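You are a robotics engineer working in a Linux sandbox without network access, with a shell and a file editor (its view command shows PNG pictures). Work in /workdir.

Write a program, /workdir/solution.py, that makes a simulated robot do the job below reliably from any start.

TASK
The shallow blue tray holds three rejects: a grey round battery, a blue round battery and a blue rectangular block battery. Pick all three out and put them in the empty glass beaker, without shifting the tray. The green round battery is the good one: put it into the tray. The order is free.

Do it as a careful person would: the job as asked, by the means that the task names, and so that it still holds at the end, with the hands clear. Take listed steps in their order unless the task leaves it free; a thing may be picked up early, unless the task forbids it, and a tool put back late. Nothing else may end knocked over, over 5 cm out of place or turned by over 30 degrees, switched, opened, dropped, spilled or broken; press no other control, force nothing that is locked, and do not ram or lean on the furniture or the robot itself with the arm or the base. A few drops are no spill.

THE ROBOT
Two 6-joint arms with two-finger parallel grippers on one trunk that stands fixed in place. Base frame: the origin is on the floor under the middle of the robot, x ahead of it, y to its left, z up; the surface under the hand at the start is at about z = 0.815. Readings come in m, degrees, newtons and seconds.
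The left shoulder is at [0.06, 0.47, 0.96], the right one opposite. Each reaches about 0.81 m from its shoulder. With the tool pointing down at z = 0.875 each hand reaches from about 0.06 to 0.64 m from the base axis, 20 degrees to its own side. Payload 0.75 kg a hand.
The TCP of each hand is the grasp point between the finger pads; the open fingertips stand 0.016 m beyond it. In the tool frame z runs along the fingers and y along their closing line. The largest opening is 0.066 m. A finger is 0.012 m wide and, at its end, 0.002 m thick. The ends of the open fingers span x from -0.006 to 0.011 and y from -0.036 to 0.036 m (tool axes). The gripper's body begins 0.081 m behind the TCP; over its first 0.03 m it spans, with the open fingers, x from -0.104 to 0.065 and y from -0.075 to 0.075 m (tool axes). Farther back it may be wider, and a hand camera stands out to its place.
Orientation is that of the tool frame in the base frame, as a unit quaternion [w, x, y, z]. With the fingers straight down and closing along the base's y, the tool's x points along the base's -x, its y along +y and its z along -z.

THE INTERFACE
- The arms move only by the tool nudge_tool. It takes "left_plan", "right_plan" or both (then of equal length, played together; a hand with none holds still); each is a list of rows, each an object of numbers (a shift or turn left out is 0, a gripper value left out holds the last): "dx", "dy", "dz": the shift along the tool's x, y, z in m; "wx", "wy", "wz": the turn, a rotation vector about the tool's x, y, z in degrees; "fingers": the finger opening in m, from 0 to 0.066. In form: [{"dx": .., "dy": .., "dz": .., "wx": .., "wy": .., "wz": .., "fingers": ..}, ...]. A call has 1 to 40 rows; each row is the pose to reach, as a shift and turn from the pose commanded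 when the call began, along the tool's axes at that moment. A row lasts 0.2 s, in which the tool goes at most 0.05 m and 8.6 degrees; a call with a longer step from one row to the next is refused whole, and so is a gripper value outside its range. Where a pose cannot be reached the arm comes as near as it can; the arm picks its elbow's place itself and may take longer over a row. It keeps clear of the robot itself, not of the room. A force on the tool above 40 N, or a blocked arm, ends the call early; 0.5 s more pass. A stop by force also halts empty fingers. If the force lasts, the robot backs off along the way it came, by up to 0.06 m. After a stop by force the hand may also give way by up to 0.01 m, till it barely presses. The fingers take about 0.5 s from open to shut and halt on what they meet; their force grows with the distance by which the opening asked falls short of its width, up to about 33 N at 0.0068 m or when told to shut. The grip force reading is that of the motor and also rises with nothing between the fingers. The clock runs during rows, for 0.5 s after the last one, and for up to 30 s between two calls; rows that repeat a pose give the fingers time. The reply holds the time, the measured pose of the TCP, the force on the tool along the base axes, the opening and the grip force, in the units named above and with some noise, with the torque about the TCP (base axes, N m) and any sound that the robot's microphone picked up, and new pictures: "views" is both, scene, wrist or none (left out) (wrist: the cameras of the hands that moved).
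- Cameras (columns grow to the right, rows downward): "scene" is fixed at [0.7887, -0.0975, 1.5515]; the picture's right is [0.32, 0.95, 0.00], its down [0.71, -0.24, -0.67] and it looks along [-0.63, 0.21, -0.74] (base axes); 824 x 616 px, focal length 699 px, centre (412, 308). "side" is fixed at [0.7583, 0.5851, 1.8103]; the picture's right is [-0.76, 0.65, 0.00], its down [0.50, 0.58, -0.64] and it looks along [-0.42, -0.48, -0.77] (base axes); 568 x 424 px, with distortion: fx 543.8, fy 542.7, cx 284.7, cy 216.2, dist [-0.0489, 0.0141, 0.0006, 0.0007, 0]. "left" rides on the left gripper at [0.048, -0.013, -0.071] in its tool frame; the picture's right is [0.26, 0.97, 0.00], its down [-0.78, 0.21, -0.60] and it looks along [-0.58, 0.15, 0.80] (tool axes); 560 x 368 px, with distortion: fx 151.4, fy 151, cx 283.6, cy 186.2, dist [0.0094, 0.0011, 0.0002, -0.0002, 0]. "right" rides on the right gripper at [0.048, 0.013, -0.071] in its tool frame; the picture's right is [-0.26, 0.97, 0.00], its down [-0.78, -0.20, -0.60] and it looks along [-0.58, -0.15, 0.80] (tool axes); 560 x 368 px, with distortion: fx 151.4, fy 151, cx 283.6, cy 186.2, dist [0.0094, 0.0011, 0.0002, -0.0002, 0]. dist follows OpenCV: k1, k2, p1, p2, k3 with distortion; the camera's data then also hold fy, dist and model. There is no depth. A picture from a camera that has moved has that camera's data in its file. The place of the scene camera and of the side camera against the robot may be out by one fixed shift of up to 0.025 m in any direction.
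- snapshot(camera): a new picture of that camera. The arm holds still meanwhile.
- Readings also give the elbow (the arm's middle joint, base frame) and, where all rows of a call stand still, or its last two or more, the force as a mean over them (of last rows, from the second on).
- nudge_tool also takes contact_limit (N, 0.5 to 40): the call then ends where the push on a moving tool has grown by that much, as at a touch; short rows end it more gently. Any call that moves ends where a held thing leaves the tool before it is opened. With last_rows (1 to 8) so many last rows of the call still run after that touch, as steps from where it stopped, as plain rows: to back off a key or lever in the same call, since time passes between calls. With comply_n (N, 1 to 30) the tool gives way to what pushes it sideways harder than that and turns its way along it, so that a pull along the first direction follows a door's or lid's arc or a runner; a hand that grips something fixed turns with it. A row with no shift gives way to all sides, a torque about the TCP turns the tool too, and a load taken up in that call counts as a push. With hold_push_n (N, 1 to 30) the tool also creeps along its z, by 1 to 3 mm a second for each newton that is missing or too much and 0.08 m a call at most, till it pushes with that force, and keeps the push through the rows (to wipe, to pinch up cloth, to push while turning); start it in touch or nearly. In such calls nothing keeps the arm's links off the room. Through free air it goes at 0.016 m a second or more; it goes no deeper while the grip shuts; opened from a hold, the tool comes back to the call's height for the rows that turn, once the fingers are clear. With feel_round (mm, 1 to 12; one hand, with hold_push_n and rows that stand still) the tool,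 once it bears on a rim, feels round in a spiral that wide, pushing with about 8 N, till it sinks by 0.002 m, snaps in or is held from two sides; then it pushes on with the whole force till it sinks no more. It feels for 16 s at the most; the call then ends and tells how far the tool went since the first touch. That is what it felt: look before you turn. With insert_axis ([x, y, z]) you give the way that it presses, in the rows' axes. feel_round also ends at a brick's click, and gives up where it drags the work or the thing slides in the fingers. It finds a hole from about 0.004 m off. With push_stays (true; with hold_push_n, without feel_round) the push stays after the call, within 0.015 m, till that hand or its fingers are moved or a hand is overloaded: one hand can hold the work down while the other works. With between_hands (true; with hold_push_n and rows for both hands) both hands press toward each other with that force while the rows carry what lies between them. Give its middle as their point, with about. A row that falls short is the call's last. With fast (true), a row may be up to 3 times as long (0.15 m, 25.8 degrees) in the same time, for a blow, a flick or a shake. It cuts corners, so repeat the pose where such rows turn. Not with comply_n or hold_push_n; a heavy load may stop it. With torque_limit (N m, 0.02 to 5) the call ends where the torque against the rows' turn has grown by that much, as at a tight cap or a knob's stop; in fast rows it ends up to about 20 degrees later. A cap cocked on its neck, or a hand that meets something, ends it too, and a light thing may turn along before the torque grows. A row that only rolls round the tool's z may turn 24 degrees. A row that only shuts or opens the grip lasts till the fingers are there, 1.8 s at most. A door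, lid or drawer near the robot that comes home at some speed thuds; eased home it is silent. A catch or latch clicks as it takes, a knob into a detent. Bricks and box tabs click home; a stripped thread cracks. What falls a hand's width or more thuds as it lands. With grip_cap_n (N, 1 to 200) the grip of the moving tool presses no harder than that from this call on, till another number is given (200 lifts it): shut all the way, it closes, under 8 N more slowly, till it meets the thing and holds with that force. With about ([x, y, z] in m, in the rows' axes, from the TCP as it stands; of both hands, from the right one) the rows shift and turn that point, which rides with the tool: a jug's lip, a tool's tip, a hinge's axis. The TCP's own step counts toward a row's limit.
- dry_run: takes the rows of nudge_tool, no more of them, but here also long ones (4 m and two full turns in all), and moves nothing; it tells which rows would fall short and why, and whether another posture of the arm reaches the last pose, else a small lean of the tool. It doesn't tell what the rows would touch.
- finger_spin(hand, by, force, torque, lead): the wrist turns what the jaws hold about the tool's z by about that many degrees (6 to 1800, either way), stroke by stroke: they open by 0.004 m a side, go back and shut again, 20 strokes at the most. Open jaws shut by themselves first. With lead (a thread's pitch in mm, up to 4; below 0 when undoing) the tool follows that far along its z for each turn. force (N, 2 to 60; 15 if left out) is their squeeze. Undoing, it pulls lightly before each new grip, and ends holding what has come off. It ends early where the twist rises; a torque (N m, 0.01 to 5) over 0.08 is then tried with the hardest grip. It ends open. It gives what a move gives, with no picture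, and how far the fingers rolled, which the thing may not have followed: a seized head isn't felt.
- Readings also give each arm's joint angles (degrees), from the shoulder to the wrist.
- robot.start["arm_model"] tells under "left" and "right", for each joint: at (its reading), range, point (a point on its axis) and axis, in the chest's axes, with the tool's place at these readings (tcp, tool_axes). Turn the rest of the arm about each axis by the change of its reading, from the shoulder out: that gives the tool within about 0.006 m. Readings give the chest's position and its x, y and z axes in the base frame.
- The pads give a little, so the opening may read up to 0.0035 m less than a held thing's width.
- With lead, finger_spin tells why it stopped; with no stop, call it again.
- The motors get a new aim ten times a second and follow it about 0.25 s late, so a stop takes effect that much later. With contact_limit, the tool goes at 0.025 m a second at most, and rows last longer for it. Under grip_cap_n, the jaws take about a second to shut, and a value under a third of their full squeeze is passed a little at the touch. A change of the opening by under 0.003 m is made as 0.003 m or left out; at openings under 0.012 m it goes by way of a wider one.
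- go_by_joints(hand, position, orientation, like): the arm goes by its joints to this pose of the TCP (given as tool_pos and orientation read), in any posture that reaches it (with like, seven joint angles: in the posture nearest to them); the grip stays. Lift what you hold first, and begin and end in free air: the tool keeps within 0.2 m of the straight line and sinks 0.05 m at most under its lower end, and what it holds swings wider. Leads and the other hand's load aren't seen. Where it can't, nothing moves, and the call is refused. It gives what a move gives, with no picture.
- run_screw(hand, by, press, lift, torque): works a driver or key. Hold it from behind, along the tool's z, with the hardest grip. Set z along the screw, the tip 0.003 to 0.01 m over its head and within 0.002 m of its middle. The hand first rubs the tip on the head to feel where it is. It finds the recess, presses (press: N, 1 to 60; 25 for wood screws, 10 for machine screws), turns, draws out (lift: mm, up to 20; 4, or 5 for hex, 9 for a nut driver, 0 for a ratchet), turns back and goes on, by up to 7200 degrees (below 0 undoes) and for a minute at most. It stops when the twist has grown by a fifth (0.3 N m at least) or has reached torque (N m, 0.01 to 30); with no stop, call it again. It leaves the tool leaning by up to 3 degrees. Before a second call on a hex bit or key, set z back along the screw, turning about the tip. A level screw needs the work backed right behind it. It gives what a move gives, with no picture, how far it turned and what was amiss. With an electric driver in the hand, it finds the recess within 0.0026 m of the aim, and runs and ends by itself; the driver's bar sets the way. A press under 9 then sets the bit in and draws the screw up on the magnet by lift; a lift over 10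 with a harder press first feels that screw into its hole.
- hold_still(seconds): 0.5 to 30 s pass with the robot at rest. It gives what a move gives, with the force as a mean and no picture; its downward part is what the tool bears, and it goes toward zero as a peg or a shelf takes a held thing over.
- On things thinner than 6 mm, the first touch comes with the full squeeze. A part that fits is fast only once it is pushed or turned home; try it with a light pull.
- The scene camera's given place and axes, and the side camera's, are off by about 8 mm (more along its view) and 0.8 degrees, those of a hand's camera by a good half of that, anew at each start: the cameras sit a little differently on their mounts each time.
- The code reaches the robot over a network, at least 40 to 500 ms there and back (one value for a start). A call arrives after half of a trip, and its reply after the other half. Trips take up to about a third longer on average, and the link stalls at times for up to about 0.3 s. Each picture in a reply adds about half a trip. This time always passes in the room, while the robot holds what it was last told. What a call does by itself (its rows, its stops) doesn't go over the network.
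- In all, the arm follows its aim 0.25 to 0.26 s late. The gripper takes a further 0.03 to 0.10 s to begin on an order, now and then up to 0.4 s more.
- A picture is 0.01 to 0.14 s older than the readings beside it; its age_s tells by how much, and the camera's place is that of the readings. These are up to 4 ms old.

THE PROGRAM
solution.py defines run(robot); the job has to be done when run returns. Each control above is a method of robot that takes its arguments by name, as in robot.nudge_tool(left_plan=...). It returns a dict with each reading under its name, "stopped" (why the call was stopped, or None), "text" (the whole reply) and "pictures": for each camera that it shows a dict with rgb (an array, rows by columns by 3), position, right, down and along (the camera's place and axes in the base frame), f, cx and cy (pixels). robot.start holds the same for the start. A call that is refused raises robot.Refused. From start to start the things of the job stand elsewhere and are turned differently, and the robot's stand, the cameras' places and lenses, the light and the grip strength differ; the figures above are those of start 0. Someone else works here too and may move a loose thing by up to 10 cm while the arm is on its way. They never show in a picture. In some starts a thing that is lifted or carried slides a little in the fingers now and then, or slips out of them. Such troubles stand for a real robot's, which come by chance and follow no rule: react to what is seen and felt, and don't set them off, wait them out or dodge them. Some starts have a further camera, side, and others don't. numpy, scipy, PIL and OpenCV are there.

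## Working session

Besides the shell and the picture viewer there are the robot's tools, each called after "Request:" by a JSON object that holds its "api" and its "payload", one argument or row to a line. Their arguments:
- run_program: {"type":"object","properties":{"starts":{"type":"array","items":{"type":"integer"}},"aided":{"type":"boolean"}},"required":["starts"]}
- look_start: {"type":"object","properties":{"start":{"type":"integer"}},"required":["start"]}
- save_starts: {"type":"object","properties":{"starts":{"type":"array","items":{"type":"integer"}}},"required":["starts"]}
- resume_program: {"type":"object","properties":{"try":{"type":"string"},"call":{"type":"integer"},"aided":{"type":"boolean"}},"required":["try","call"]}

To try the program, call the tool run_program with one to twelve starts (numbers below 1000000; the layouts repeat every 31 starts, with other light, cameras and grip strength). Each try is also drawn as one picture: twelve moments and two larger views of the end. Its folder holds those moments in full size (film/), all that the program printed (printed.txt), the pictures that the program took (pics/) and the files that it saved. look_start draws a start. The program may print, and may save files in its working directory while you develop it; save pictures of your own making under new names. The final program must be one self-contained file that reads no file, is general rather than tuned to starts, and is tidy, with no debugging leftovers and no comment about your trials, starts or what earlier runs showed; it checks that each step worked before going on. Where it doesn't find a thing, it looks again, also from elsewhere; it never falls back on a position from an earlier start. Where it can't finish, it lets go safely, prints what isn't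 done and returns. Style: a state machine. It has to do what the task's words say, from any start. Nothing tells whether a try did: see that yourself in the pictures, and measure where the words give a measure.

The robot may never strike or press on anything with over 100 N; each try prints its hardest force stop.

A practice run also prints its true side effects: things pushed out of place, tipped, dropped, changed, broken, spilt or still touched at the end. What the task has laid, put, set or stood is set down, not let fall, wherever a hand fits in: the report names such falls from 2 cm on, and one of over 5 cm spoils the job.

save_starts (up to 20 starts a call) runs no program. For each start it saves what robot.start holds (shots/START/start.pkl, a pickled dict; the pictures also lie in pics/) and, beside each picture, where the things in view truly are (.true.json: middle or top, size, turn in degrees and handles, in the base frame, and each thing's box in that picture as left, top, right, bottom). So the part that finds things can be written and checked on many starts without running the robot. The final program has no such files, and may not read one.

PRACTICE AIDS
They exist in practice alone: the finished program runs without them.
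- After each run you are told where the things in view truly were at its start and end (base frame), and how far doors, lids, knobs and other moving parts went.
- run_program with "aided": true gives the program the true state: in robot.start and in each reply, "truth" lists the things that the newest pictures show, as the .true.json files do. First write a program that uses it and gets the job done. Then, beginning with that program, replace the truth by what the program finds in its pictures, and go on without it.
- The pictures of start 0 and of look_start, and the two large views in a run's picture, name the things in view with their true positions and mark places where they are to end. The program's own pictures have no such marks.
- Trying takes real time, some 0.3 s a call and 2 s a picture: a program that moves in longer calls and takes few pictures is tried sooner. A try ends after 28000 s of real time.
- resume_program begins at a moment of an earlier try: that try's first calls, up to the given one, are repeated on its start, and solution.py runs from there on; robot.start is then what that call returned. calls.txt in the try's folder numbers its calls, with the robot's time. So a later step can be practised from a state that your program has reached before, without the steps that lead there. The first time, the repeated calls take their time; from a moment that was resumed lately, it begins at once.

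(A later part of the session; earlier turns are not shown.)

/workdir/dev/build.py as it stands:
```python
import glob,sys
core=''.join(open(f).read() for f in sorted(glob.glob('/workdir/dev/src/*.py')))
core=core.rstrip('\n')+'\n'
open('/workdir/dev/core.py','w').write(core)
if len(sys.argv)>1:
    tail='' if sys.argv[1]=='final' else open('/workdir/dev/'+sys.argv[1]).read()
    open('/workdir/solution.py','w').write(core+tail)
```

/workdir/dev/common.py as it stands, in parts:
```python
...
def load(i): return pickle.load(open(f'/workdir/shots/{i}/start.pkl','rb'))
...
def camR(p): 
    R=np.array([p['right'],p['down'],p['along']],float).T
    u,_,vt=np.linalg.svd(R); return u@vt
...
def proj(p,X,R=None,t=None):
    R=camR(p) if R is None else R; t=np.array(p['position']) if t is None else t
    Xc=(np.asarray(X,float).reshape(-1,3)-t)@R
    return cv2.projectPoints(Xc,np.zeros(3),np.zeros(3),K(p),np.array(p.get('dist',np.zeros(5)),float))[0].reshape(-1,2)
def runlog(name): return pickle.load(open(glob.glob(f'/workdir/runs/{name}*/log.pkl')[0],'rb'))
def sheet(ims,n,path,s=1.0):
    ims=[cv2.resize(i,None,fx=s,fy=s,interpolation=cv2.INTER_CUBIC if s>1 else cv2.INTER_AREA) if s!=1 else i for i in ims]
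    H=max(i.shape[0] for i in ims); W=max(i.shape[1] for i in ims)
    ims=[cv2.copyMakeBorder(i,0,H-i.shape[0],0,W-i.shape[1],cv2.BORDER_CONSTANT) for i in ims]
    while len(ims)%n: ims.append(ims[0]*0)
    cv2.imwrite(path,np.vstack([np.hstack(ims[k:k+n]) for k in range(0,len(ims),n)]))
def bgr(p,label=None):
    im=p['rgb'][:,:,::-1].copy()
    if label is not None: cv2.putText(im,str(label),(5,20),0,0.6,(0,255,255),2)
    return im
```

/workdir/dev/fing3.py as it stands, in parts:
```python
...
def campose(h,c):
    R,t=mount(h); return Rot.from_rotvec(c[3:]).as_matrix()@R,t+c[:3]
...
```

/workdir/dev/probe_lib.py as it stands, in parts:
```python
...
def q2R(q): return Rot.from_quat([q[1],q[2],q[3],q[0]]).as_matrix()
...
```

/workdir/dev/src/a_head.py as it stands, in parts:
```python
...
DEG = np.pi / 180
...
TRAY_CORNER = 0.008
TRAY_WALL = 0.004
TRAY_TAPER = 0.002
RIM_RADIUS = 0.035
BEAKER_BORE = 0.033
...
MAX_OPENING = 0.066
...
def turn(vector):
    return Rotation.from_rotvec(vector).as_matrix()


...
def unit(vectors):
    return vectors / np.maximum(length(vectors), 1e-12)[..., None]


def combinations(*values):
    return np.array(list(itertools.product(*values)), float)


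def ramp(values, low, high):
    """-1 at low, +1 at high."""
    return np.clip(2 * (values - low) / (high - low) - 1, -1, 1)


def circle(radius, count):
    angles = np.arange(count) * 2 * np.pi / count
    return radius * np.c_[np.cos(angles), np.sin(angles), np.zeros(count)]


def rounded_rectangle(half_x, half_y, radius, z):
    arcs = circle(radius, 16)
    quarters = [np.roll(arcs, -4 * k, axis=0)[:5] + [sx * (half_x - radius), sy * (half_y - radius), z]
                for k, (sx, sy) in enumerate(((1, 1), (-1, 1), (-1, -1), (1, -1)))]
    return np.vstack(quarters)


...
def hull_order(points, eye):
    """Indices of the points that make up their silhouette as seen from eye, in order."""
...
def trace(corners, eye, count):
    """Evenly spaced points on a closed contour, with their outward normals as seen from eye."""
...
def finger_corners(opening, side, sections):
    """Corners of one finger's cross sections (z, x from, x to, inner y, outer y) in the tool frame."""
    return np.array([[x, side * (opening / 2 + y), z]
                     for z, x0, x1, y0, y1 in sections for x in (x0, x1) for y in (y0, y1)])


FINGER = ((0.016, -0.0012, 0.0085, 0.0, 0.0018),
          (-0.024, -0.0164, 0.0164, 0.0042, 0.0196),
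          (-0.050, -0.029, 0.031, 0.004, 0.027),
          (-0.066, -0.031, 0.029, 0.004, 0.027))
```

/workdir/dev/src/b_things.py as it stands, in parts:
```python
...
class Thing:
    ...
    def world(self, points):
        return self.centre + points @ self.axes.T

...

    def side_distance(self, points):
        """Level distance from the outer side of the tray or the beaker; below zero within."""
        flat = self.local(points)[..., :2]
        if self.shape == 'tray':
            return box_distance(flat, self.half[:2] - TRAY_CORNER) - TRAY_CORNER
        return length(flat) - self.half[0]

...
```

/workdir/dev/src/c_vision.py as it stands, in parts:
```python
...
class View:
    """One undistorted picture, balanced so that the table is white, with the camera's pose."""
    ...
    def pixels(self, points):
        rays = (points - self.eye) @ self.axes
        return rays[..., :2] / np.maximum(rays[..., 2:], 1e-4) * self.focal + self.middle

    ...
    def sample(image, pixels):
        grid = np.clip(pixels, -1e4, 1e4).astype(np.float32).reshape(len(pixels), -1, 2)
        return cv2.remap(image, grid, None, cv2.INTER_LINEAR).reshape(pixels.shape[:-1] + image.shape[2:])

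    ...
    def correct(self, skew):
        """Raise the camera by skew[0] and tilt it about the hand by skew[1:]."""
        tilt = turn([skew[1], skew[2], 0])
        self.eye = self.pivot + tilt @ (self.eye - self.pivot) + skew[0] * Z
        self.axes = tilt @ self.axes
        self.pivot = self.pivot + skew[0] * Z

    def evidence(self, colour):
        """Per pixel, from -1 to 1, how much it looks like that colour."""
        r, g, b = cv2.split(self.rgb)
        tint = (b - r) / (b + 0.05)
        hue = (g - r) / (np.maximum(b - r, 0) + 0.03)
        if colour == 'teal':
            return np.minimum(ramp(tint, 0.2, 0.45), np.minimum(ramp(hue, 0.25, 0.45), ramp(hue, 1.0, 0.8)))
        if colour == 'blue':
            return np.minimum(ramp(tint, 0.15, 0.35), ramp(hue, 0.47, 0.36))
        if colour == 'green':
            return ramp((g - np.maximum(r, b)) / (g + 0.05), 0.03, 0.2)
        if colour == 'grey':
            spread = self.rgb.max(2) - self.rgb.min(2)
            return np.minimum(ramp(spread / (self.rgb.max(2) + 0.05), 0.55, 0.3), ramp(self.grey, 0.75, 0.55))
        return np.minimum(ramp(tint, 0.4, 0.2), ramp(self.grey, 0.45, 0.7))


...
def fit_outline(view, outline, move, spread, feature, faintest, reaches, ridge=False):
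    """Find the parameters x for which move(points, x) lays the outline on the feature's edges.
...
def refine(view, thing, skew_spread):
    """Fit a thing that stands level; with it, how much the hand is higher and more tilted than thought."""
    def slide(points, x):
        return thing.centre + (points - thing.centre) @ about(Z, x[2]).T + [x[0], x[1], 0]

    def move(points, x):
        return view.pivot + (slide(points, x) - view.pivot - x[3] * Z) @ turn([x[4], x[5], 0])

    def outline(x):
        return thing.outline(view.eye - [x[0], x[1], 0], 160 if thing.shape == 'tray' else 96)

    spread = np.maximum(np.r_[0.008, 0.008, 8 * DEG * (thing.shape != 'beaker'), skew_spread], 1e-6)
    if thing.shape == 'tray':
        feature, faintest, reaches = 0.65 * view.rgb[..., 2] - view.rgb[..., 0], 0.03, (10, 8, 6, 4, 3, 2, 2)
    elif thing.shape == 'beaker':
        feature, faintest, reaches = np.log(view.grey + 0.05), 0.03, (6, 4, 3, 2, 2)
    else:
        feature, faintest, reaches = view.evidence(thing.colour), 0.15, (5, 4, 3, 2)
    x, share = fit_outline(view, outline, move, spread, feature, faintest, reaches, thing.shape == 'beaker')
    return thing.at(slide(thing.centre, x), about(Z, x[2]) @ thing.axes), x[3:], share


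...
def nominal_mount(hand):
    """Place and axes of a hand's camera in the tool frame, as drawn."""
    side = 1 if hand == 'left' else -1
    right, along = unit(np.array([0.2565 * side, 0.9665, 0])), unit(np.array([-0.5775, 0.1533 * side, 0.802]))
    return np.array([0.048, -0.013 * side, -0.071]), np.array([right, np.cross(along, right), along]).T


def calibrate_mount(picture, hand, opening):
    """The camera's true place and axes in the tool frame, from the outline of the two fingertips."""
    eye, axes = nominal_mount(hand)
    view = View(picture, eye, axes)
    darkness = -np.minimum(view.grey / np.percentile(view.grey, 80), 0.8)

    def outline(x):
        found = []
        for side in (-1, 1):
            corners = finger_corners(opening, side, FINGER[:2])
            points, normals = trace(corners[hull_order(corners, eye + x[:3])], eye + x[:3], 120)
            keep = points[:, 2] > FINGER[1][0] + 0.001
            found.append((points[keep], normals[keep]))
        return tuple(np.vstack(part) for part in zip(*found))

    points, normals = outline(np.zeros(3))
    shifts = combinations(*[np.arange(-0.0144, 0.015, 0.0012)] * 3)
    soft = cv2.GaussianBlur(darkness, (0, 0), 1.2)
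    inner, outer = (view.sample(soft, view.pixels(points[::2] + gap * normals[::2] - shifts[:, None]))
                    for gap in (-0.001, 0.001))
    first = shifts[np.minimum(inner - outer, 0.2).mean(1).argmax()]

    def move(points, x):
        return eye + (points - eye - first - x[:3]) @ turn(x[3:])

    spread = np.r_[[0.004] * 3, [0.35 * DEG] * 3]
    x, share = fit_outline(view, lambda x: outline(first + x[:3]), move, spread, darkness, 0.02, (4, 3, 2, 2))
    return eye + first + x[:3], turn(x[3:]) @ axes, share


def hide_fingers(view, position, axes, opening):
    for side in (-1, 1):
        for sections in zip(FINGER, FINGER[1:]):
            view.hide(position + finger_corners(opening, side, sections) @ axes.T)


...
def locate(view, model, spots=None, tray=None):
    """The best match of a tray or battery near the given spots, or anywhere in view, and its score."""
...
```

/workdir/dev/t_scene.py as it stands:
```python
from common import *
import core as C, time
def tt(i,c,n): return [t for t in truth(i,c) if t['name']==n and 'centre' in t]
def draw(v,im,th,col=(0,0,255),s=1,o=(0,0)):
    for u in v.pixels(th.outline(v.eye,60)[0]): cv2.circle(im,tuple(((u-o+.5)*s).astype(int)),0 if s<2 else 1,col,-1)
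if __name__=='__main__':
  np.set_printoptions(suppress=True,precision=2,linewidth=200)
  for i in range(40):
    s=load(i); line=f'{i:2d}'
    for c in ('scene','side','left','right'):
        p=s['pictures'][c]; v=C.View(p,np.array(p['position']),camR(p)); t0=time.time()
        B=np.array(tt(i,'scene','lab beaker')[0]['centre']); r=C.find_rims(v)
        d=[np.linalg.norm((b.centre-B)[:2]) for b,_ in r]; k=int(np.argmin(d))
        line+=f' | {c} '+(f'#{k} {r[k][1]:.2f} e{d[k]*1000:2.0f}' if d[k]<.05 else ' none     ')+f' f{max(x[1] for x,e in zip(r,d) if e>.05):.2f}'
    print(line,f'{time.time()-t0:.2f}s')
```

View /workdir/out/a.jpg

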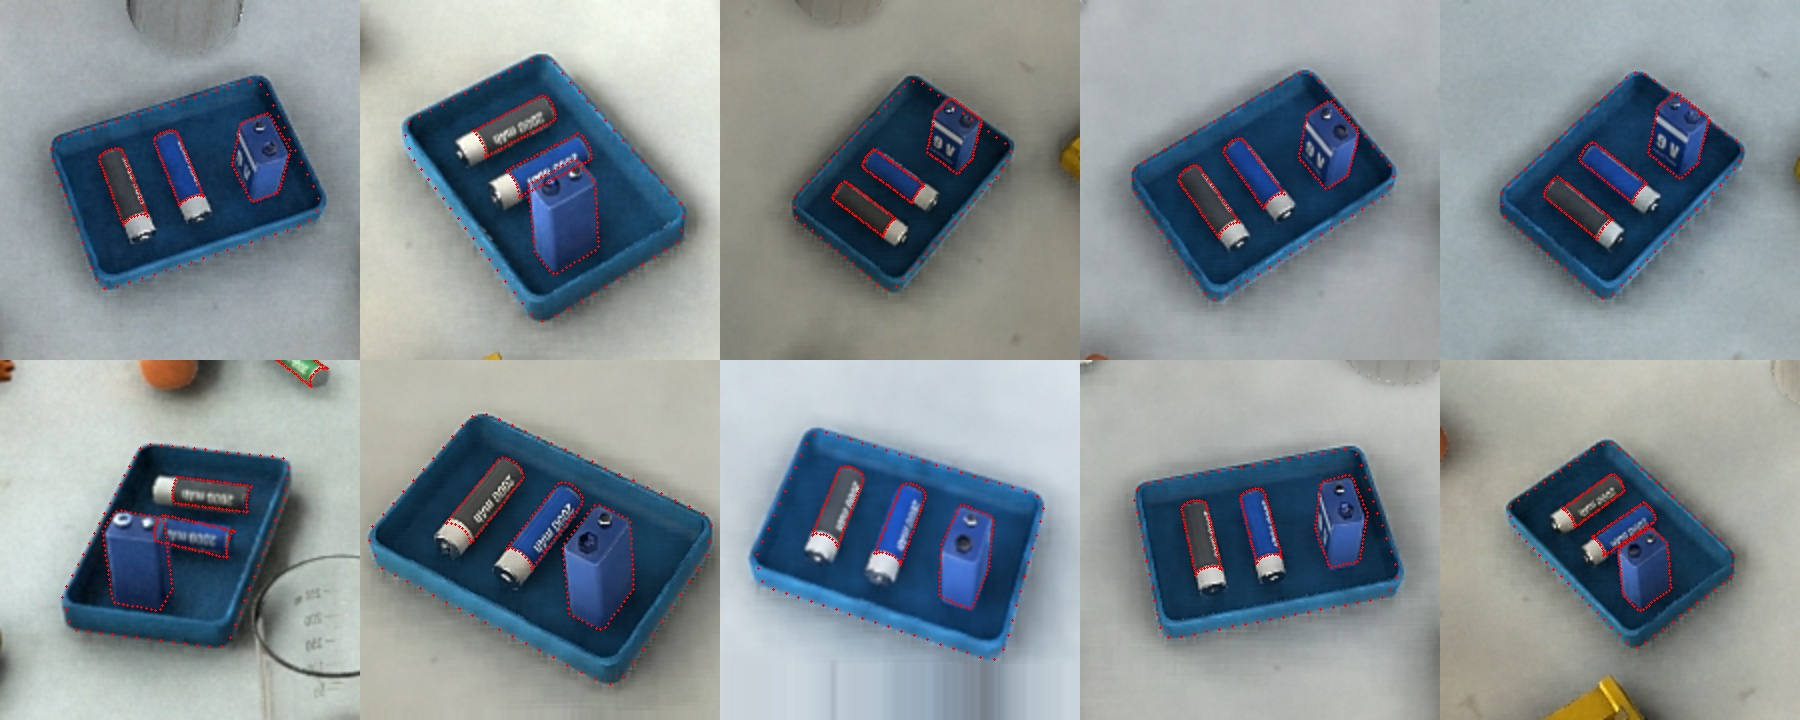

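```bash
cd /workdir/dev; cat > t3.py <<'E'
from t_scene import *
out=[]
for i in (24,32,33,34,36,2):
    p=load(i)['pictures']['scene']; v=C.View(p,np.array(p['position']),camR(p)); b=tt(i,'scene','battery tray')[0]['box']; c=((b[0]+b[2])/2,(b[1]+b[3])/2)
    cm=lambda a:cv2.applyColorMap((np.clip(a/2+.5,0,1)*255).astype('uint8'),cv2.COLORMAP_TURBO)
    f=lambda im:cv2.resize(cv2.getRectSubPix(im,(150,150),c),None,fx=2,fy=2)
    out.append(np.vstack([f(bgr(p)),f(cm(v.evidence('teal')))]))
L=runlog('005'); K=runlog('003')
a=[cv2.resize(bgr(q)[:200,140:440],None,fx=3,fy=3,interpolation=cv2.INTER_CUBIC) for q in (L[44][1]['pictures']['left'],L[26][1]['pictures']['left'])]
a=np.hstack(a); a=(255*(a/255.)**.7).astype('uint8')
cv2.imwrite('../out/a.jpg',np.vstack([np.hstack(out),a]))
E
python t3.py
```

```text
(no output)
```

View /workdir/out/a.jpg

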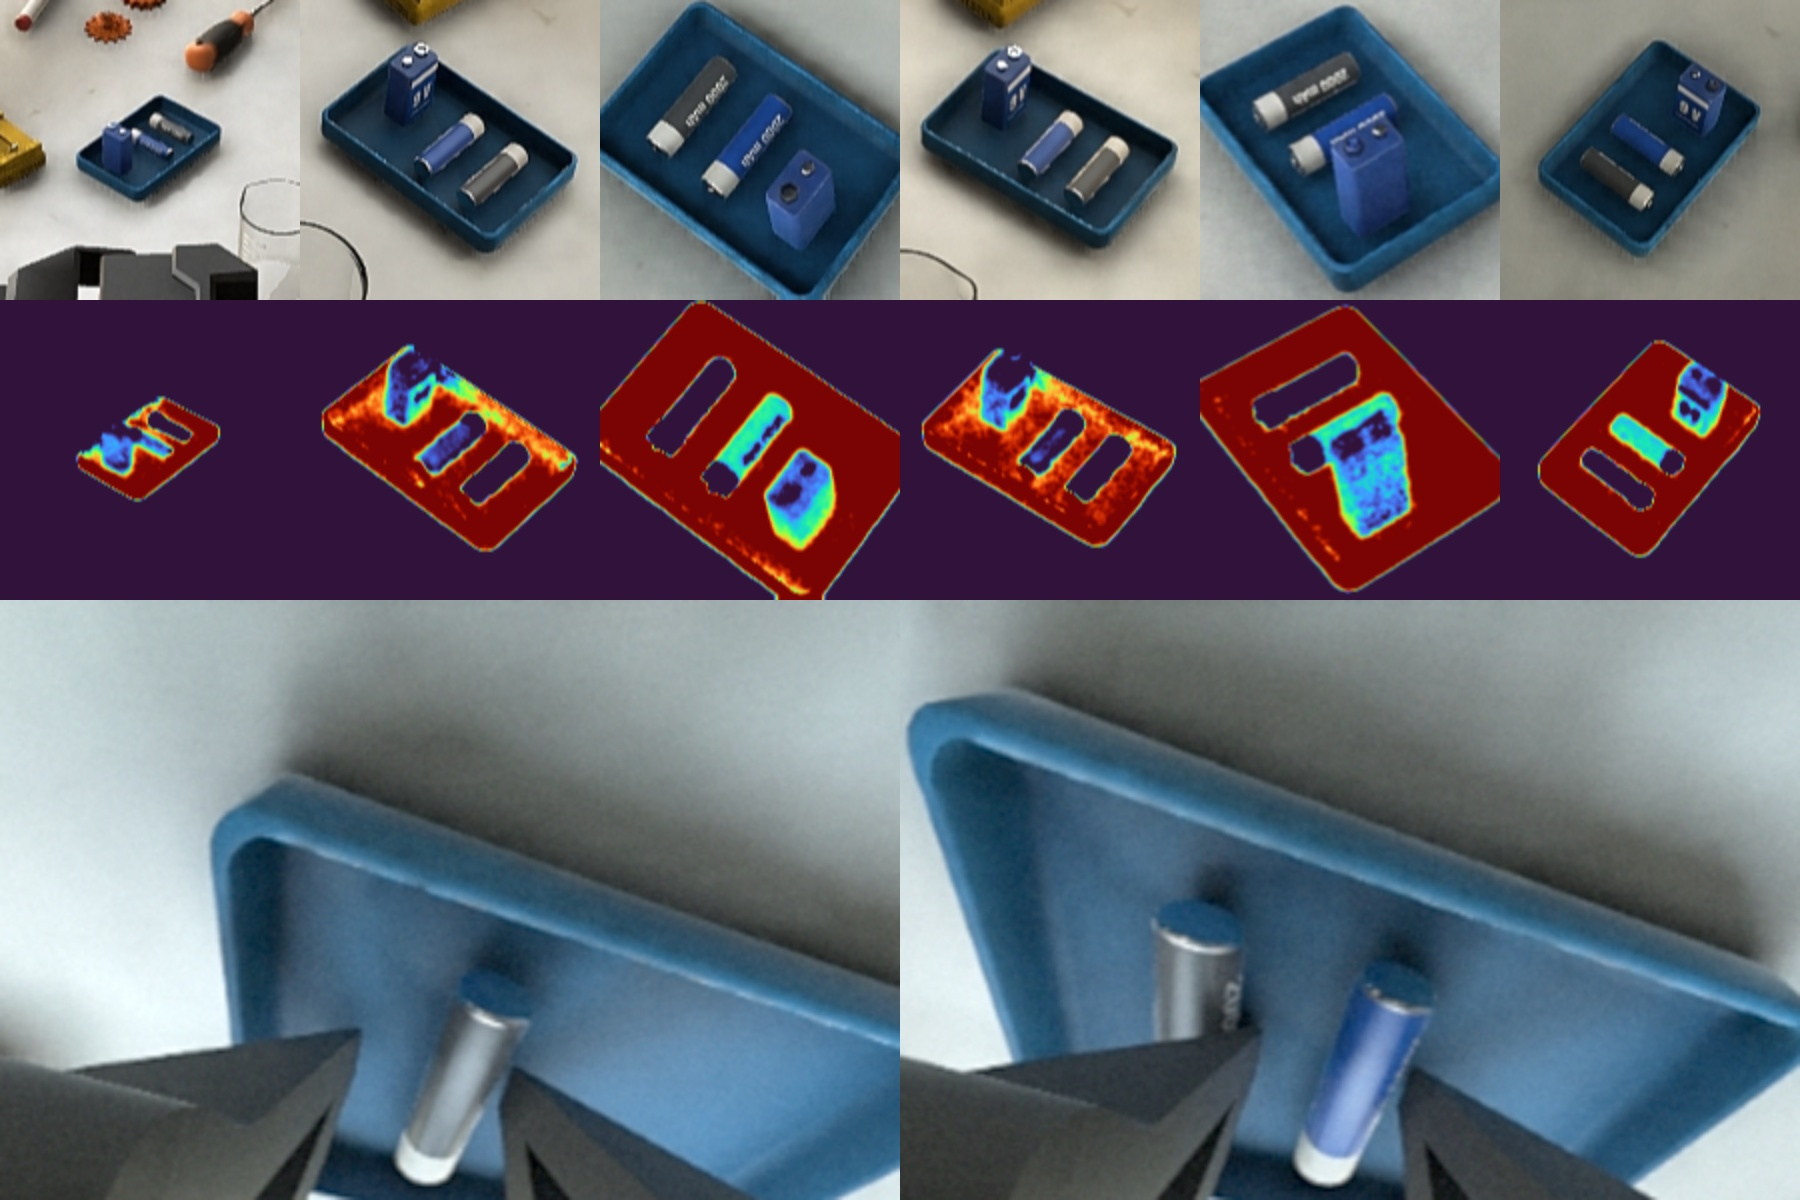

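```bash
cd /workdir/dev; python - <<'E'
import re
s=open('src/c_vision.py').read()
s=s.replace("hue = (g - r) / (np.maximum(b - r, 0) + 0.03)","hue = (g - r + 0.012) / (np.maximum(b - r, 0) + 0.024)")
s=s.replace("np.minimum(ramp(hue, 0.25, 0.45), ramp(hue, 1.0, 0.8))","np.minimum(ramp(hue, 0.2, 0.45), ramp(hue, 1.0, 0.8))")
s=s.replace("ramp(hue, 0.47, 0.36)","ramp(hue, 0.51, 0.39)")
open('src/c_vision.py','w').write(s)
E
python build.py
cat > wv.py <<'E'
from t_scene import *
M=C.MODELS
_m={}
def mount(L,h,key):
    if (key,h) not in _m:
        _m[key,h]=C.calibrate_mount(L[0][1]['pictures'][h],h,0.066)
    return _m[key,h]
def wview(L,i,h,key):
    r=L[i][1]; e,A,_=mount(L,h,key); p=np.array(r[h+'_tool_pos']); R=q2R(r[h+'_orientation'])
    v=C.View(r['pictures'][h],p+R@e,R@A,p); C.hide_fingers(v,p,R,r[h+'_grip_width']); return v
E
cat > t4.py <<'E'
from wv import *
np.set_printoptions(suppress=True,precision=1,linewidth=200,floatmode='fixed')
fm,CC=pickle.load(open('fing.pkl','rb')); d=[]
for i in range(40):
    s=load(i)
    for k,h in enumerate(('left','right')):
        e,A,sh=C.calibrate_mount(s['pictures'][h],h,.066); e0,A0=C.nominal_mount(h)
        import fing3; R,t=fing3.campose(h,CC[2*i+k]); dd=((C.TIP-e)@A-(C.TIP-t)@R)*1000; d.append(np.r_[dd,sh])
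        if np.abs(dd).max()>.5 or sh<.7: print(i,h,dd,round(sh,2),(e-e0)*1000)
print(np.mean(d,0),np.std(d,0))
E
python t4.py
cat > t5.py <<'E'
from wv import *
np.set_printoptions(suppress=True,precision=2,linewidth=200,floatmode='fixed')
V=[]
for i in range(0,40,2):
    for c in ('scene',):
        p=load(i)['pictures'][c]; v=C.View(p,np.array(p['position']),camR(p)); tr,sc=C.locate(v,M['tray']); v.pivot=tr.centre; V.append((v,tr,[.03,.01,.01]))
n0=len(V)
for key,ids in (('003',[8,9,10,11,12,13,14,15,16,17,31,32,33]),('005',[5,11,23,29,41,47])):
    L=runlog(key)
    for i in ids:
        h='left' if 'left' in L[i][1]['pictures'] else 'right'; v=wview(L,i,h,key); tr,sc=C.locate(v,M['tray'])
        t2,sk,sh=C.refine(v,tr,[.008,.05,.05]); v.correct(sk); V.append((v,t2,[.008,.05,.05])); print(key,i,round(sc,2),round(sh,2),t2.centre*1000,sk*[1000,57.3,57.3])
pickle.dump((V,n0),open('/tmp/V.pkl','wb'))
E
python t5.py
```

```text
0 left [ 0.0  0.4 -0.9] 0.9 [-0.5  1.1 -1.1]
0 right [ 0.0  0.4 -0.7] 0.92 [-1.6 -3.5  7.0]
1 right [-0.1  0.2 -0.6] 0.83 [-1.4 -2.4  3.8]
2 left [-0.1  0.4 -0.9] 0.94 [-3.6  3.7  6.2]
2 right [ 0.1  0.8 -1.4] 0.92 [-1.3  0.8  0.7]
3 left [-0.0  0.3 -0.9] 0.82 [ 2.9 -5.6 -1.9]
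3 right [ 0.1  0.4 -0.9] 0.8 [-6.6  4.2  1.9]
4 left [-0.1  0.3 -0.7] 0.94 [ 2.2 -1.4  1.1]
5 left [-2.6  2.4 -8.4] 0.88 [-4.2  3.1 10.5]
5 right [ 0.1  0.5 -0.9] 0.94 [-2.5  4.4 -7.0]
6 left [ 0.0  0.5 -0.7] 0.92 [-5.2  5.6  0.8]
6 right [ 0.1  0.3 -0.6] 0.88 [-1.1  3.0 12.3]
7 left [-0.0  0.3 -0.7] 0.81 [ 2.0 -0.1  3.7]
7 right [ 0.1  0.4 -0.7] 0.97 [-0.8  5.2  4.5]
8 left [-0.0  0.5 -1.1] 0.88 [7.4 1.6 0.1]
8 right [ 0.1  0.3 -0.5] 0.98 [-4.4 -0.6  7.4]
9 left [ 0.1  0.5 -0.9] 0.89 [ 7.0  1.2 -4.0]
9 right [ 0.0  0.3 -0.6] 0.9 [-9.6 -5.5  8.5]
10 left [ 0.0  0.4 -0.8] 0.91 [ 6.4 -4.3 -1.5]
10 right [-0.1  0.5 -0.8] 0.92 [-3.1 -2.1  3.2]
11 left [ 0.1  0.5 -1.0] 0.97 [-0.3 -2.8  1.6]
11 right [ 0.1  0.4 -0.8] 0.97 [2.1 2.1 0.4]
12 left [-0.0  0.4 -0.9] 0.88 [ 1.1 -2.1 -2.4]
12 right [ 0.1  0.2 -0.5] 0.88 [0.3 5.3 5.9]
13 left [ 0.0  0.3 -0.7] 0.93 [ 2.2 -0.2  4.6]
13 right [ 0.0  0.3 -0.6] 0.93 [ 4.2  1.2 -0.1]
14 left [  1.5   6.6 -20.0] 0.84 [-4.5 -1.1 15.1]
14 right [ 0.1  0.4 -0.7] 0.87 [-7.1  1.7  3.9]
15 left [-0.0  0.4 -0.9] 0.84 [ 5.6 -2.2 -0.4]
16 left [ 0.0  0.5 -0.7] 0.86 [-3.2  1.6 -0.9]
16 right [ 0.1  0.5 -1.0] 0.94 [ 8.0  1.0 -6.3]
17 left [ 0.0  0.5 -0.9] 0.83 [ 6.6 -1.8  3.7]
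17 right [ 0.0  0.3 -0.7] 0.95 [ 4.5 -2.4 -3.8]
18 left [ 0.1  0.4 -1.0] 0.92 [-0.8  3.0  3.6]
18 right [ 0.2  0.4 -0.7] 0.9 [3.5 2.6 2.9]
19 left [-0.0  0.3 -0.5] 0.9 [-4.0  1.2  0.1]
19 right [ 0.2  0.4 -0.7] 0.98 [ 0.1  4.4 -5.7]
20 left [-0.0  0.4 -0.8] 0.79 [ 2.5 -1.3 -1.5]
20 right [ 0.0  0.5 -1.0] 0.96 [ 3.0 -0.6 -2.2]
21 left [-0.0  0.4 -0.6] 0.92 [-8.3  3.4  6.5]
21 right [-2.2  2.9 -8.1] 0.86 [-1.9  2.1 12.1]
22 left [-0.0  0.4 -0.6] 0.89 [-9.6 -2.2  9.8]
22 right [-0.0  0.4 -0.8] 0.9 [ 5.8 -0.2 -3.4]
23 left [-2.4  2.4 -9.8] 0.86 [ 1.0  9.0 11.8]
23 right [ 0.1  0.5 -0.8] 0.91 [1.1 2.3 0.9]
24 left [-0.0  0.4 -0.9] 0.97 [ 4.0  0.4 -0.4]
24 right [ 0.1  0.5 -1.0] 0.91 [ 4.6  4.2 -4.2]
25 left [ 0.0  0.4 -0.7] 0.91 [ 1.4 -2.5 -0.8]
25 right [ 0.1  0.4 -1.0] 0.98 [ 6.1  0.1 -5.7]
26 left [ 0.1  0.5 -1.1] 0.91 [-3.5  0.8  1.4]
26 right [ 0.1  0.5 -0.7] 0.96 [ 3.7  3.6 -7.1]
27 left [ 0.0  0.4 -0.9] 0.96 [-2.0  2.2  4.7]
27 right [ 0.1  0.6 -1.3] 0.93 [ 8.8  3.3 -5.2]
28 left [ 0.0  0.5 -0.7] 0.96 [-5.4  5.2  3.3]
28 right [ 0.0  0.3 -0.5] 0.94 [-4.3 -1.0  7.4]
29 left [-0.0  0.3 -0.5] 0.92 [-7.3  2.4  4.3]
29 right [-0.1  0.4 -0.7] 0.99 [-2.8 -4.2  4.0]
30 left [-0.0  0.4 -0.7] 0.9 [ 0.8 -0.5  4.1]
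30 right [ 0.0  0.5 -0.9] 0.92 [-2.0 -4.2  1.8]
31 left [ 0.0  0.4 -0.6] 0.94 [-3.5  3.3  3.6]
31 right [ 0.1  0.3 -0.6] 0.95 [-4.0  3.0 -1.7]
32 left [-2.5  2.1 -7.8] 0.83 [-2.9 -0.7  4.1]
33 left [ 0.1  0.8 -1.6] 0.93 [ 0.1  1.0 -0.2]
33 right [ 0.1  0.5 -0.8] 0.95 [ 3.2 -2.6 -0.0]
34 left [-0.0  0.5 -0.8] 0.86 [-1.8 -2.7 -5.7]
34 right [ 0.0  0.4 -0.9] 0.97 [ 1.3 -3.6 -0.8]
35 left [-0.0  0.4 -0.7] 0.88 [-2.0  2.0  3.3]
35 right [ 0.1  0.4 -0.8] 0.9 [ 1.9 -0.3  5.2]
36 left [-0.1  0.5 -0.7] 0.88 [-3.4  0.4  4.1]
36 right [ 0.1  0.4 -0.7] 0.94 [-2.2 -4.6  4.5]
37 right [-0.0  0.4 -0.6] 0.96 [-3.3 -2.2  5.0]
38 right [ 0.0  0.5 -0.8] 0.93 [-2.0 -2.2 -4.7]
39 left [-0.1  0.5 -0.8] 0.86 [-0.7 -1.5  1.1]
39 right [ 0.2  0.4 -0.6] 0.95 [-0.4  1.0  0.7]
[-0.1  0.6 -1.4  0.9] [0.6 0.8 2.7 0.0]
003 8 0.57 1.0 [491.27 103.03 824.00] [ 4.09 -0.90  0.56]
003 9 0.55 1.0 [492.12 101.04 824.00] [ 3.59 -1.34  0.19]
003 10 0.48 0.9 [492.31 100.87 824.00] [ 3.95 -1.43 -0.06]
003 11 0.39 0.78 [491.50 101.92 824.00] [ 3.92 -1.48  0.22]
003 12 0.35 0.71 [492.10 102.14 824.00] [ 4.29 -1.45 -0.24]
003 13 0.37 0.56 [491.13 102.24 824.00] [ 4.15 -1.61  0.55]
003 14 0.53 0.84 [491.03 101.37 824.00] [ 3.96 -1.64  0.58]
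003 15 0.47 0.82 [491.43 101.50 824.00] [ 3.18 -0.84 -0.15]
003 16 0.58 0.69 [494.18 101.05 824.00] [ 3.01 -1.63 -0.27]
003 17 0.57 1.0 [491.69 102.71 824.00] [ 3.92 -0.79  0.30]
003 31 0.49 0.87 [499.18  96.72 824.00] [ 4.57 -1.95 -2.32]
003 32 0.57 0.86 [499.75 102.82 824.00] [ 2.84 -0.81 -2.26]
003 33 0.68 0.78 [499.40 100.14 824.00] [ 2.73 -1.37 -2.66]
005 5 0.48 0.72 [489.37 102.60 824.00] [ 2.01  1.61 -2.52]
005 11 0.59 0.98 [484.41 101.64 824.00] [ 1.64  1.05 -0.96]
005 23 0.47 0.65 [490.38 102.58 824.00] [ 1.81  0.90 -2.17]
005 29 0.56 0.91 [489.46  95.21 824.00] [ 2.46  0.86 -2.27]
005 41 0.47 0.44 [495.61  93.42 824.00] [ 4.47 -1.79 -2.91]
005 47 0.72 1.0 [492.58  85.12 824.00] [ 2.88  0.72 -2.18]
```

```bash
cd /workdir/dev; cat > t6.py <<'E'
from wv import *
import fing3
fm,CC=pickle.load(open('fing.pkl','rb')); out=[]
for i,h in ((5,'left'),(14,'left'),(21,'right'),(23,'left'),(32,'left'),(2,'right')):
    p=load(i)['pictures'][h]; e,A,sh=C.calibrate_mount(p,h,.066); R,t=fing3.campose(h,CC[2*i+(h=='right')])
    im=cv2.resize(bgr(p)[100:260,140:430],None,fx=2,fy=2,interpolation=cv2.INTER_CUBIC); im=(255*(im/255.)**.6).astype('uint8')
    for (RR,tt_),col in (((A,e),(0,0,255)),((R,t),(0,255,0))):
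        for s in(-1,1):
            c=C.finger_corners(.066,s,C.FINGER[:2]); P,_=C.trace(c[C.hull_order(c,tt_)],tt_,50)
            for u in proj(p,P,RR,tt_): cv2.circle(im,tuple(((u-[140,100]+.5)*2).astype(int)),1,col,-1)
    out.append(im)
V,n0=pickle.load(open('/tmp/V.pkl','rb'))
for v,tr,_ in [V[n0+k] for k in (5,13,17)]:
    im=cv2.resize((np.clip(v.rgb*(.5+.5*v.clear[...,None]),0,1)**.7*255).astype('uint8')[:200,140:430,::-1],None,fx=2,fy=2); draw(v,im,tr,s=2,o=(140,0)); out.append(im)
sheet(out,3,'../out/a.jpg')
E
python t6.py
```

```text
(no output)
```

View /workdir/out/a.jpg

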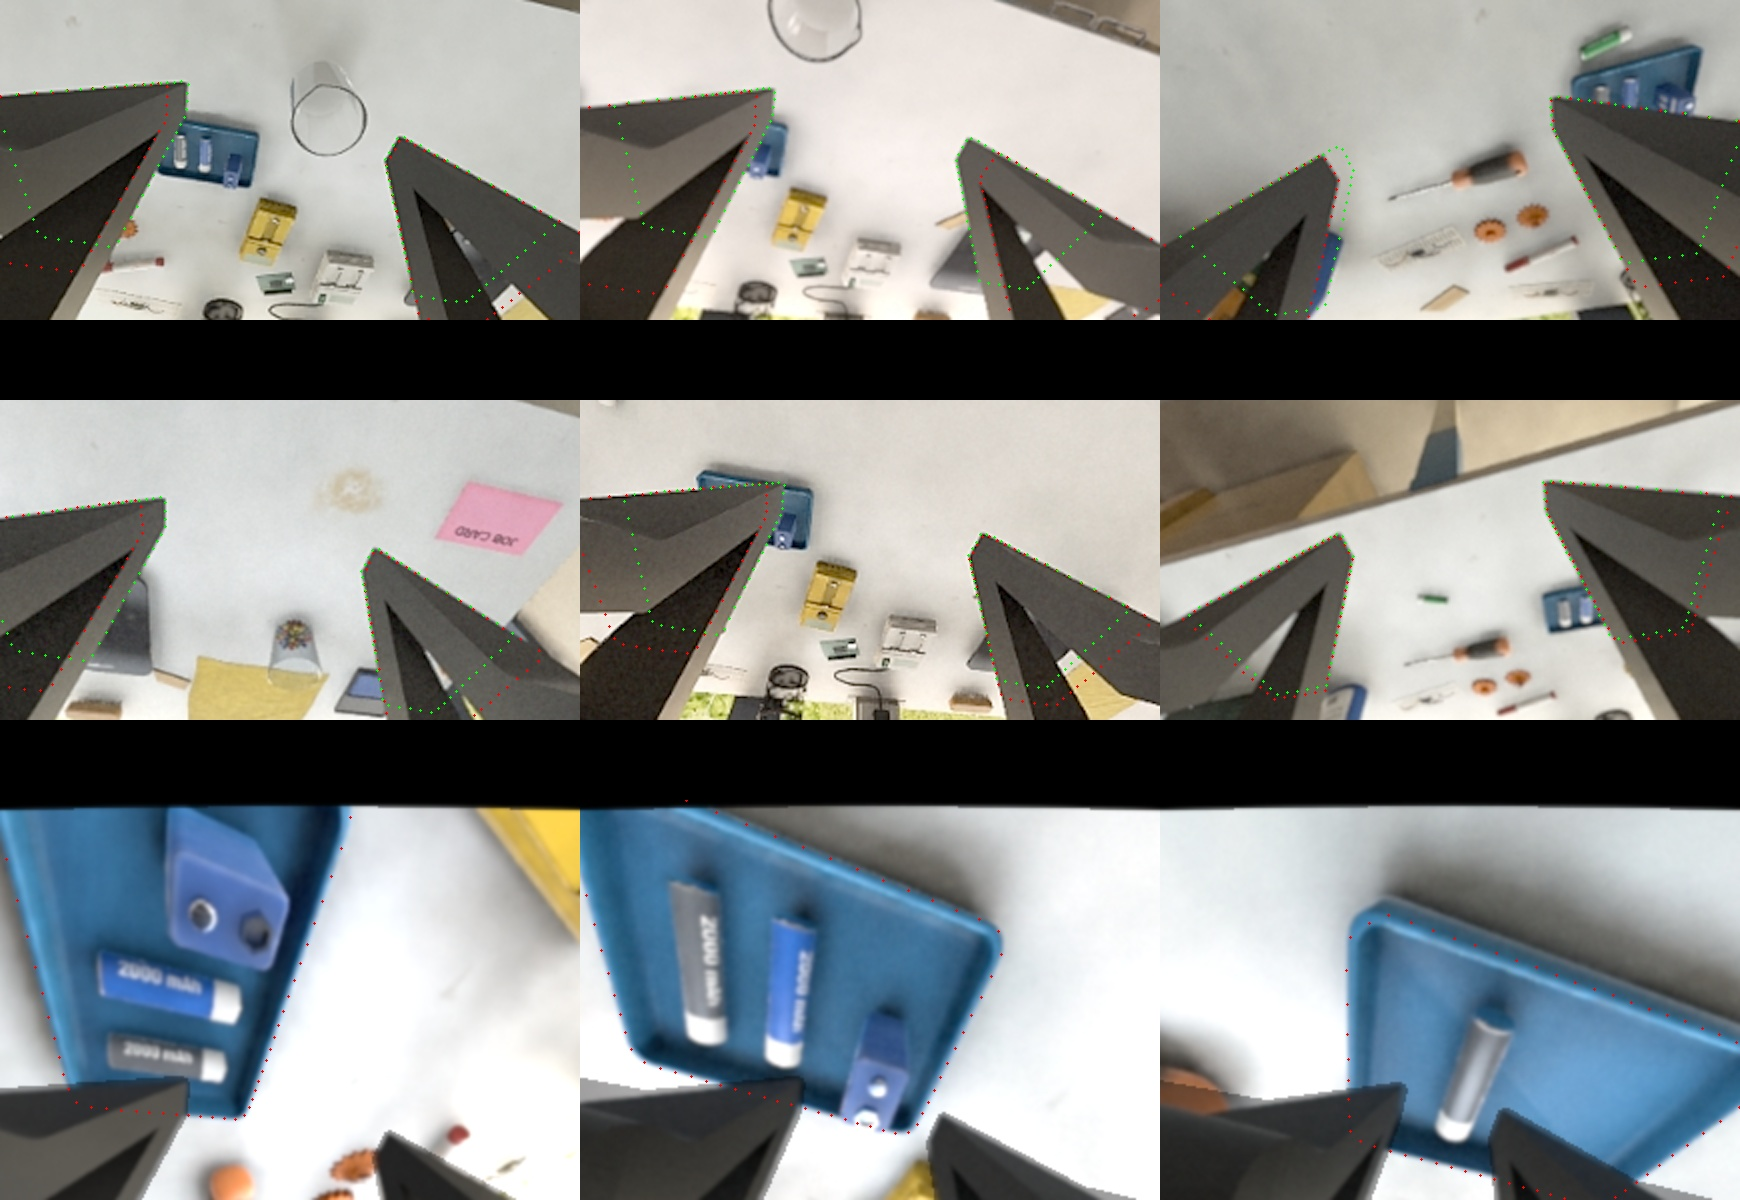

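```bash
cd /workdir/dev; python - <<'E'
s=open('src/c_vision.py').read()
a=s.index("def calibrate_mount"); b=s.index("def hide_fingers")
s=s[:a]+'''def calibrate_mount(pictures, hand):
    """The camera's true place and axes in the tool frame, from pictures of the wide open fingertips."""
    eye, axes = nominal_mount(hand)
    views = [View(picture, eye, axes) for picture in pictures]
    view = views[0]
    brightest = np.max([each.rgb.max(2) / np.percentile(each.grey[:150], 80) for each in views], axis=0)

    def outline(shift):
        found = []
        for side in (-1, 1):
            corners = finger_corners(MAX_OPENING, side, FINGER[:2])
            points, normals = trace(corners[hull_order(corners, eye + shift)], eye + shift, 120)
            keep = points[:, 2] > FINGER[1][0] + 0.001
            found.append((points[keep], normals[keep]))
        return tuple(np.vstack(part) for part in zip(*found))

    points, normals = outline(np.zeros(3))
    shifts = combinations(*[np.arange(-0.0168, 0.017, 0.0012)] * 3)
    dark = cv2.GaussianBlur(ramp(brightest, 0.9, 0.5), (0, 0), 1.0)
    inner, outer = (view.sample(dark, view.pixels(points[::2] + gap * normals[::2] - shifts[:, None]))
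                    for gap in (-0.001, 0.001))
    first = shifts[(inner - outer).mean(1).argmax()]

    def move(points, x):
        return eye + (points - eye - first - x[:3]) @ turn(x[3:])

    spread = np.r_[[0.004] * 3, [0.35 * DEG] * 3]
    x, share = fit_outline(view, lambda x: outline(first + x[:3]), move, spread, -brightest, 0.03, (4, 3, 2, 2))
    return eye + first + x[:3], turn(x[3:]) @ axes, share


'''+s[b:]
s=s.replace("""        return thing.outline(view.eye - [x[0], x[1], 0], 160 if thing.shape == 'tray' else 96)
""","""        eye = view.eye - [x[0], x[1], 0]
        return thing.rim_edges(eye) if thing.shape == 'tray' else thing.outline(eye, 96)
""")
s=s.replace("0.65 * view.rgb[..., 2] - view.rgb[..., 0], 0.03,","view.rgb[..., 2] - view.rgb[..., 0], 0.012,")
open('src/c_vision.py','w').write(s)
s=open('src/b_things.py').read()
s=s.replace('''    def side_distance(''','''    def rim_edges(self, eye):
        """The tray's rim where it stands out: its outer edge, or its inner edge on walls that face the eye."""
        a, b, c = self.half - TRAY_BEAD
        points, normals = trace(self.world(rounded_rectangle(a, b, TRAY_CORNER - TRAY_BEAD, c)), eye, 160)
        beyond = self.side_distance(points + 0.001 * unit(eye - points)) - self.side_distance(points)
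        normals[beyond > 0.00015] *= -1
        return points + TRAY_BEAD * normals, normals

    def side_distance(''')
open('src/b_things.py','w').write(s)
s=open('src/a_head.py').read()
s=s.replace("TRAY_TAPER = 0.002\n","TRAY_TAPER = 0.003\nTRAY_BEAD = 0.0015\n")
open('src/a_head.py','w').write(s)
s=open('wv.py').read()
s=s.replace("C.calibrate_mount(L[0][1]['pictures'][h],h,0.066)","C.calibrate_mount([r['pictures'][h] for _,r,_ in L if h in (r.get('pictures') or {}) and r.get(h+'_grip_width',0)>.065][:2],h)")
open('wv.py','w').write(s)
s=open('t4.py').read()
s=s.replace("C.calibrate_mount(s['pictures'][h],h,.066)","C.calibrate_mount([s['pictures'][h]],h)").replace(">.5 or",">.8 or")
open('t4.py','w').write(s)
E
python build.py; python t4.py; python t5.py
cat > t7.py <<'E'
from wv import *
np.set_printoptions(suppress=True,precision=2,linewidth=200,floatmode='fixed')
V,n0=pickle.load(open('/tmp/V.pkl','rb')); V=V[n0:]
for bead in (.001,.0015,.002):
  for cor in (.006,.008,.010):
    C.TRAY_BEAD=bead; C.TRAY_CORNER=cor; R=[C.refine(v,tr,sp) for v,tr,sp in V]
    print(bead,cor,np.mean([r[2] for r in R]).round(3),(np.array([r[1][0] for r in R])*1000).mean().round(2))
C.TRAY_BEAD=.0015; C.TRAY_CORNER=.008; out=[]
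for v,tr,_ in [V[k] for k in (2,3,5,8,10,12,13,15,17)]:
    im=cv2.resize((np.clip(v.rgb*(.5+.5*v.clear[...,None]),0,1)**.7*255).astype('uint8')[:200,140:430,::-1],None,fx=2,fy=2)
    for u in v.pixels(tr.rim_edges(v.eye)[0]): cv2.circle(im,tuple(((u-[140,0]+.5)*2).astype(int)),0,(0,0,255),-1)
    out.append(im)
sheet(out,3,'../out/a.jpg')
E
python t7.py
```

```text
21 right [-2.3  2.8 -7.7] 0.95 [-1.8  2.2 11.8]
[-0.0  0.1 -0.2  0.9] [0.3 0.3 0.9 0.0]
003 8 0.6 1.0 [488.45 103.25 824.00] [-0.38 -0.99  1.32]
003 9 0.6 1.0 [490.90 102.10 824.00] [ 0.52 -1.09  0.71]
003 10 0.53 0.91 [490.73 101.48 824.00] [ 1.25 -1.33  0.78]
003 11 0.43 0.78 [490.34 102.49 824.00] [ 1.25 -1.39  0.88]
003 12 0.37 0.66 [490.75 102.30 824.00] [ 1.81 -1.50  0.55]
003 13 0.39 0.54 [491.15 103.64 824.00] [ 1.49 -1.30  0.59]
003 14 0.56 0.84 [490.13 101.40 824.00] [ 0.96 -1.83  1.12]
003 15 0.51 0.84 [490.64 101.22 824.00] [ 0.42 -1.12  0.51]
003 16 0.61 0.81 [492.97 101.59 824.00] [ 0.11 -1.29  0.13]
003 17 0.59 1.0 [489.16 102.28 824.00] [-0.13 -1.06  1.08]
003 31 0.55 0.92 [491.12 102.92 824.00] [-0.41  0.05  0.18]
003 32 0.66 0.83 [492.35 101.94 824.00] [-1.60 -0.06 -0.11]
003 33 0.72 0.88 [490.95 100.64 824.00] [-1.65 -0.39  0.31]
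005 5 0.51 0.72 [488.82 102.59 824.00] [-0.32  1.39 -2.01]
005 11 0.59 0.98 [481.65 101.26 824.00] [-2.46  0.78 -0.01]
005 23 0.51 0.68 [490.32 102.66 824.00] [-0.11  0.88 -2.00]
005 29 0.57 0.97 [486.81  94.51 824.00] [-0.43  0.54 -1.18]
005 41 0.49 0.63 [491.22  96.09 824.00] [ 0.01  0.56 -2.12]
005 47 0.73 1.0 [490.29  84.59 824.00] [ 0.05  0.48 -1.34]
0.001 0.006 0.826 0.61
0.001 0.008 0.837 0.57
0.001 0.01 0.821 0.4
0.0015 0.006 0.824 0.03
0.0015 0.008 0.843 -0.01
0.0015 0.01 0.828 -0.26
0.002 0.006 0.822 -0.6
0.002 0.008 0.839 -0.65
0.002 0.01 0.836 -0.81
```

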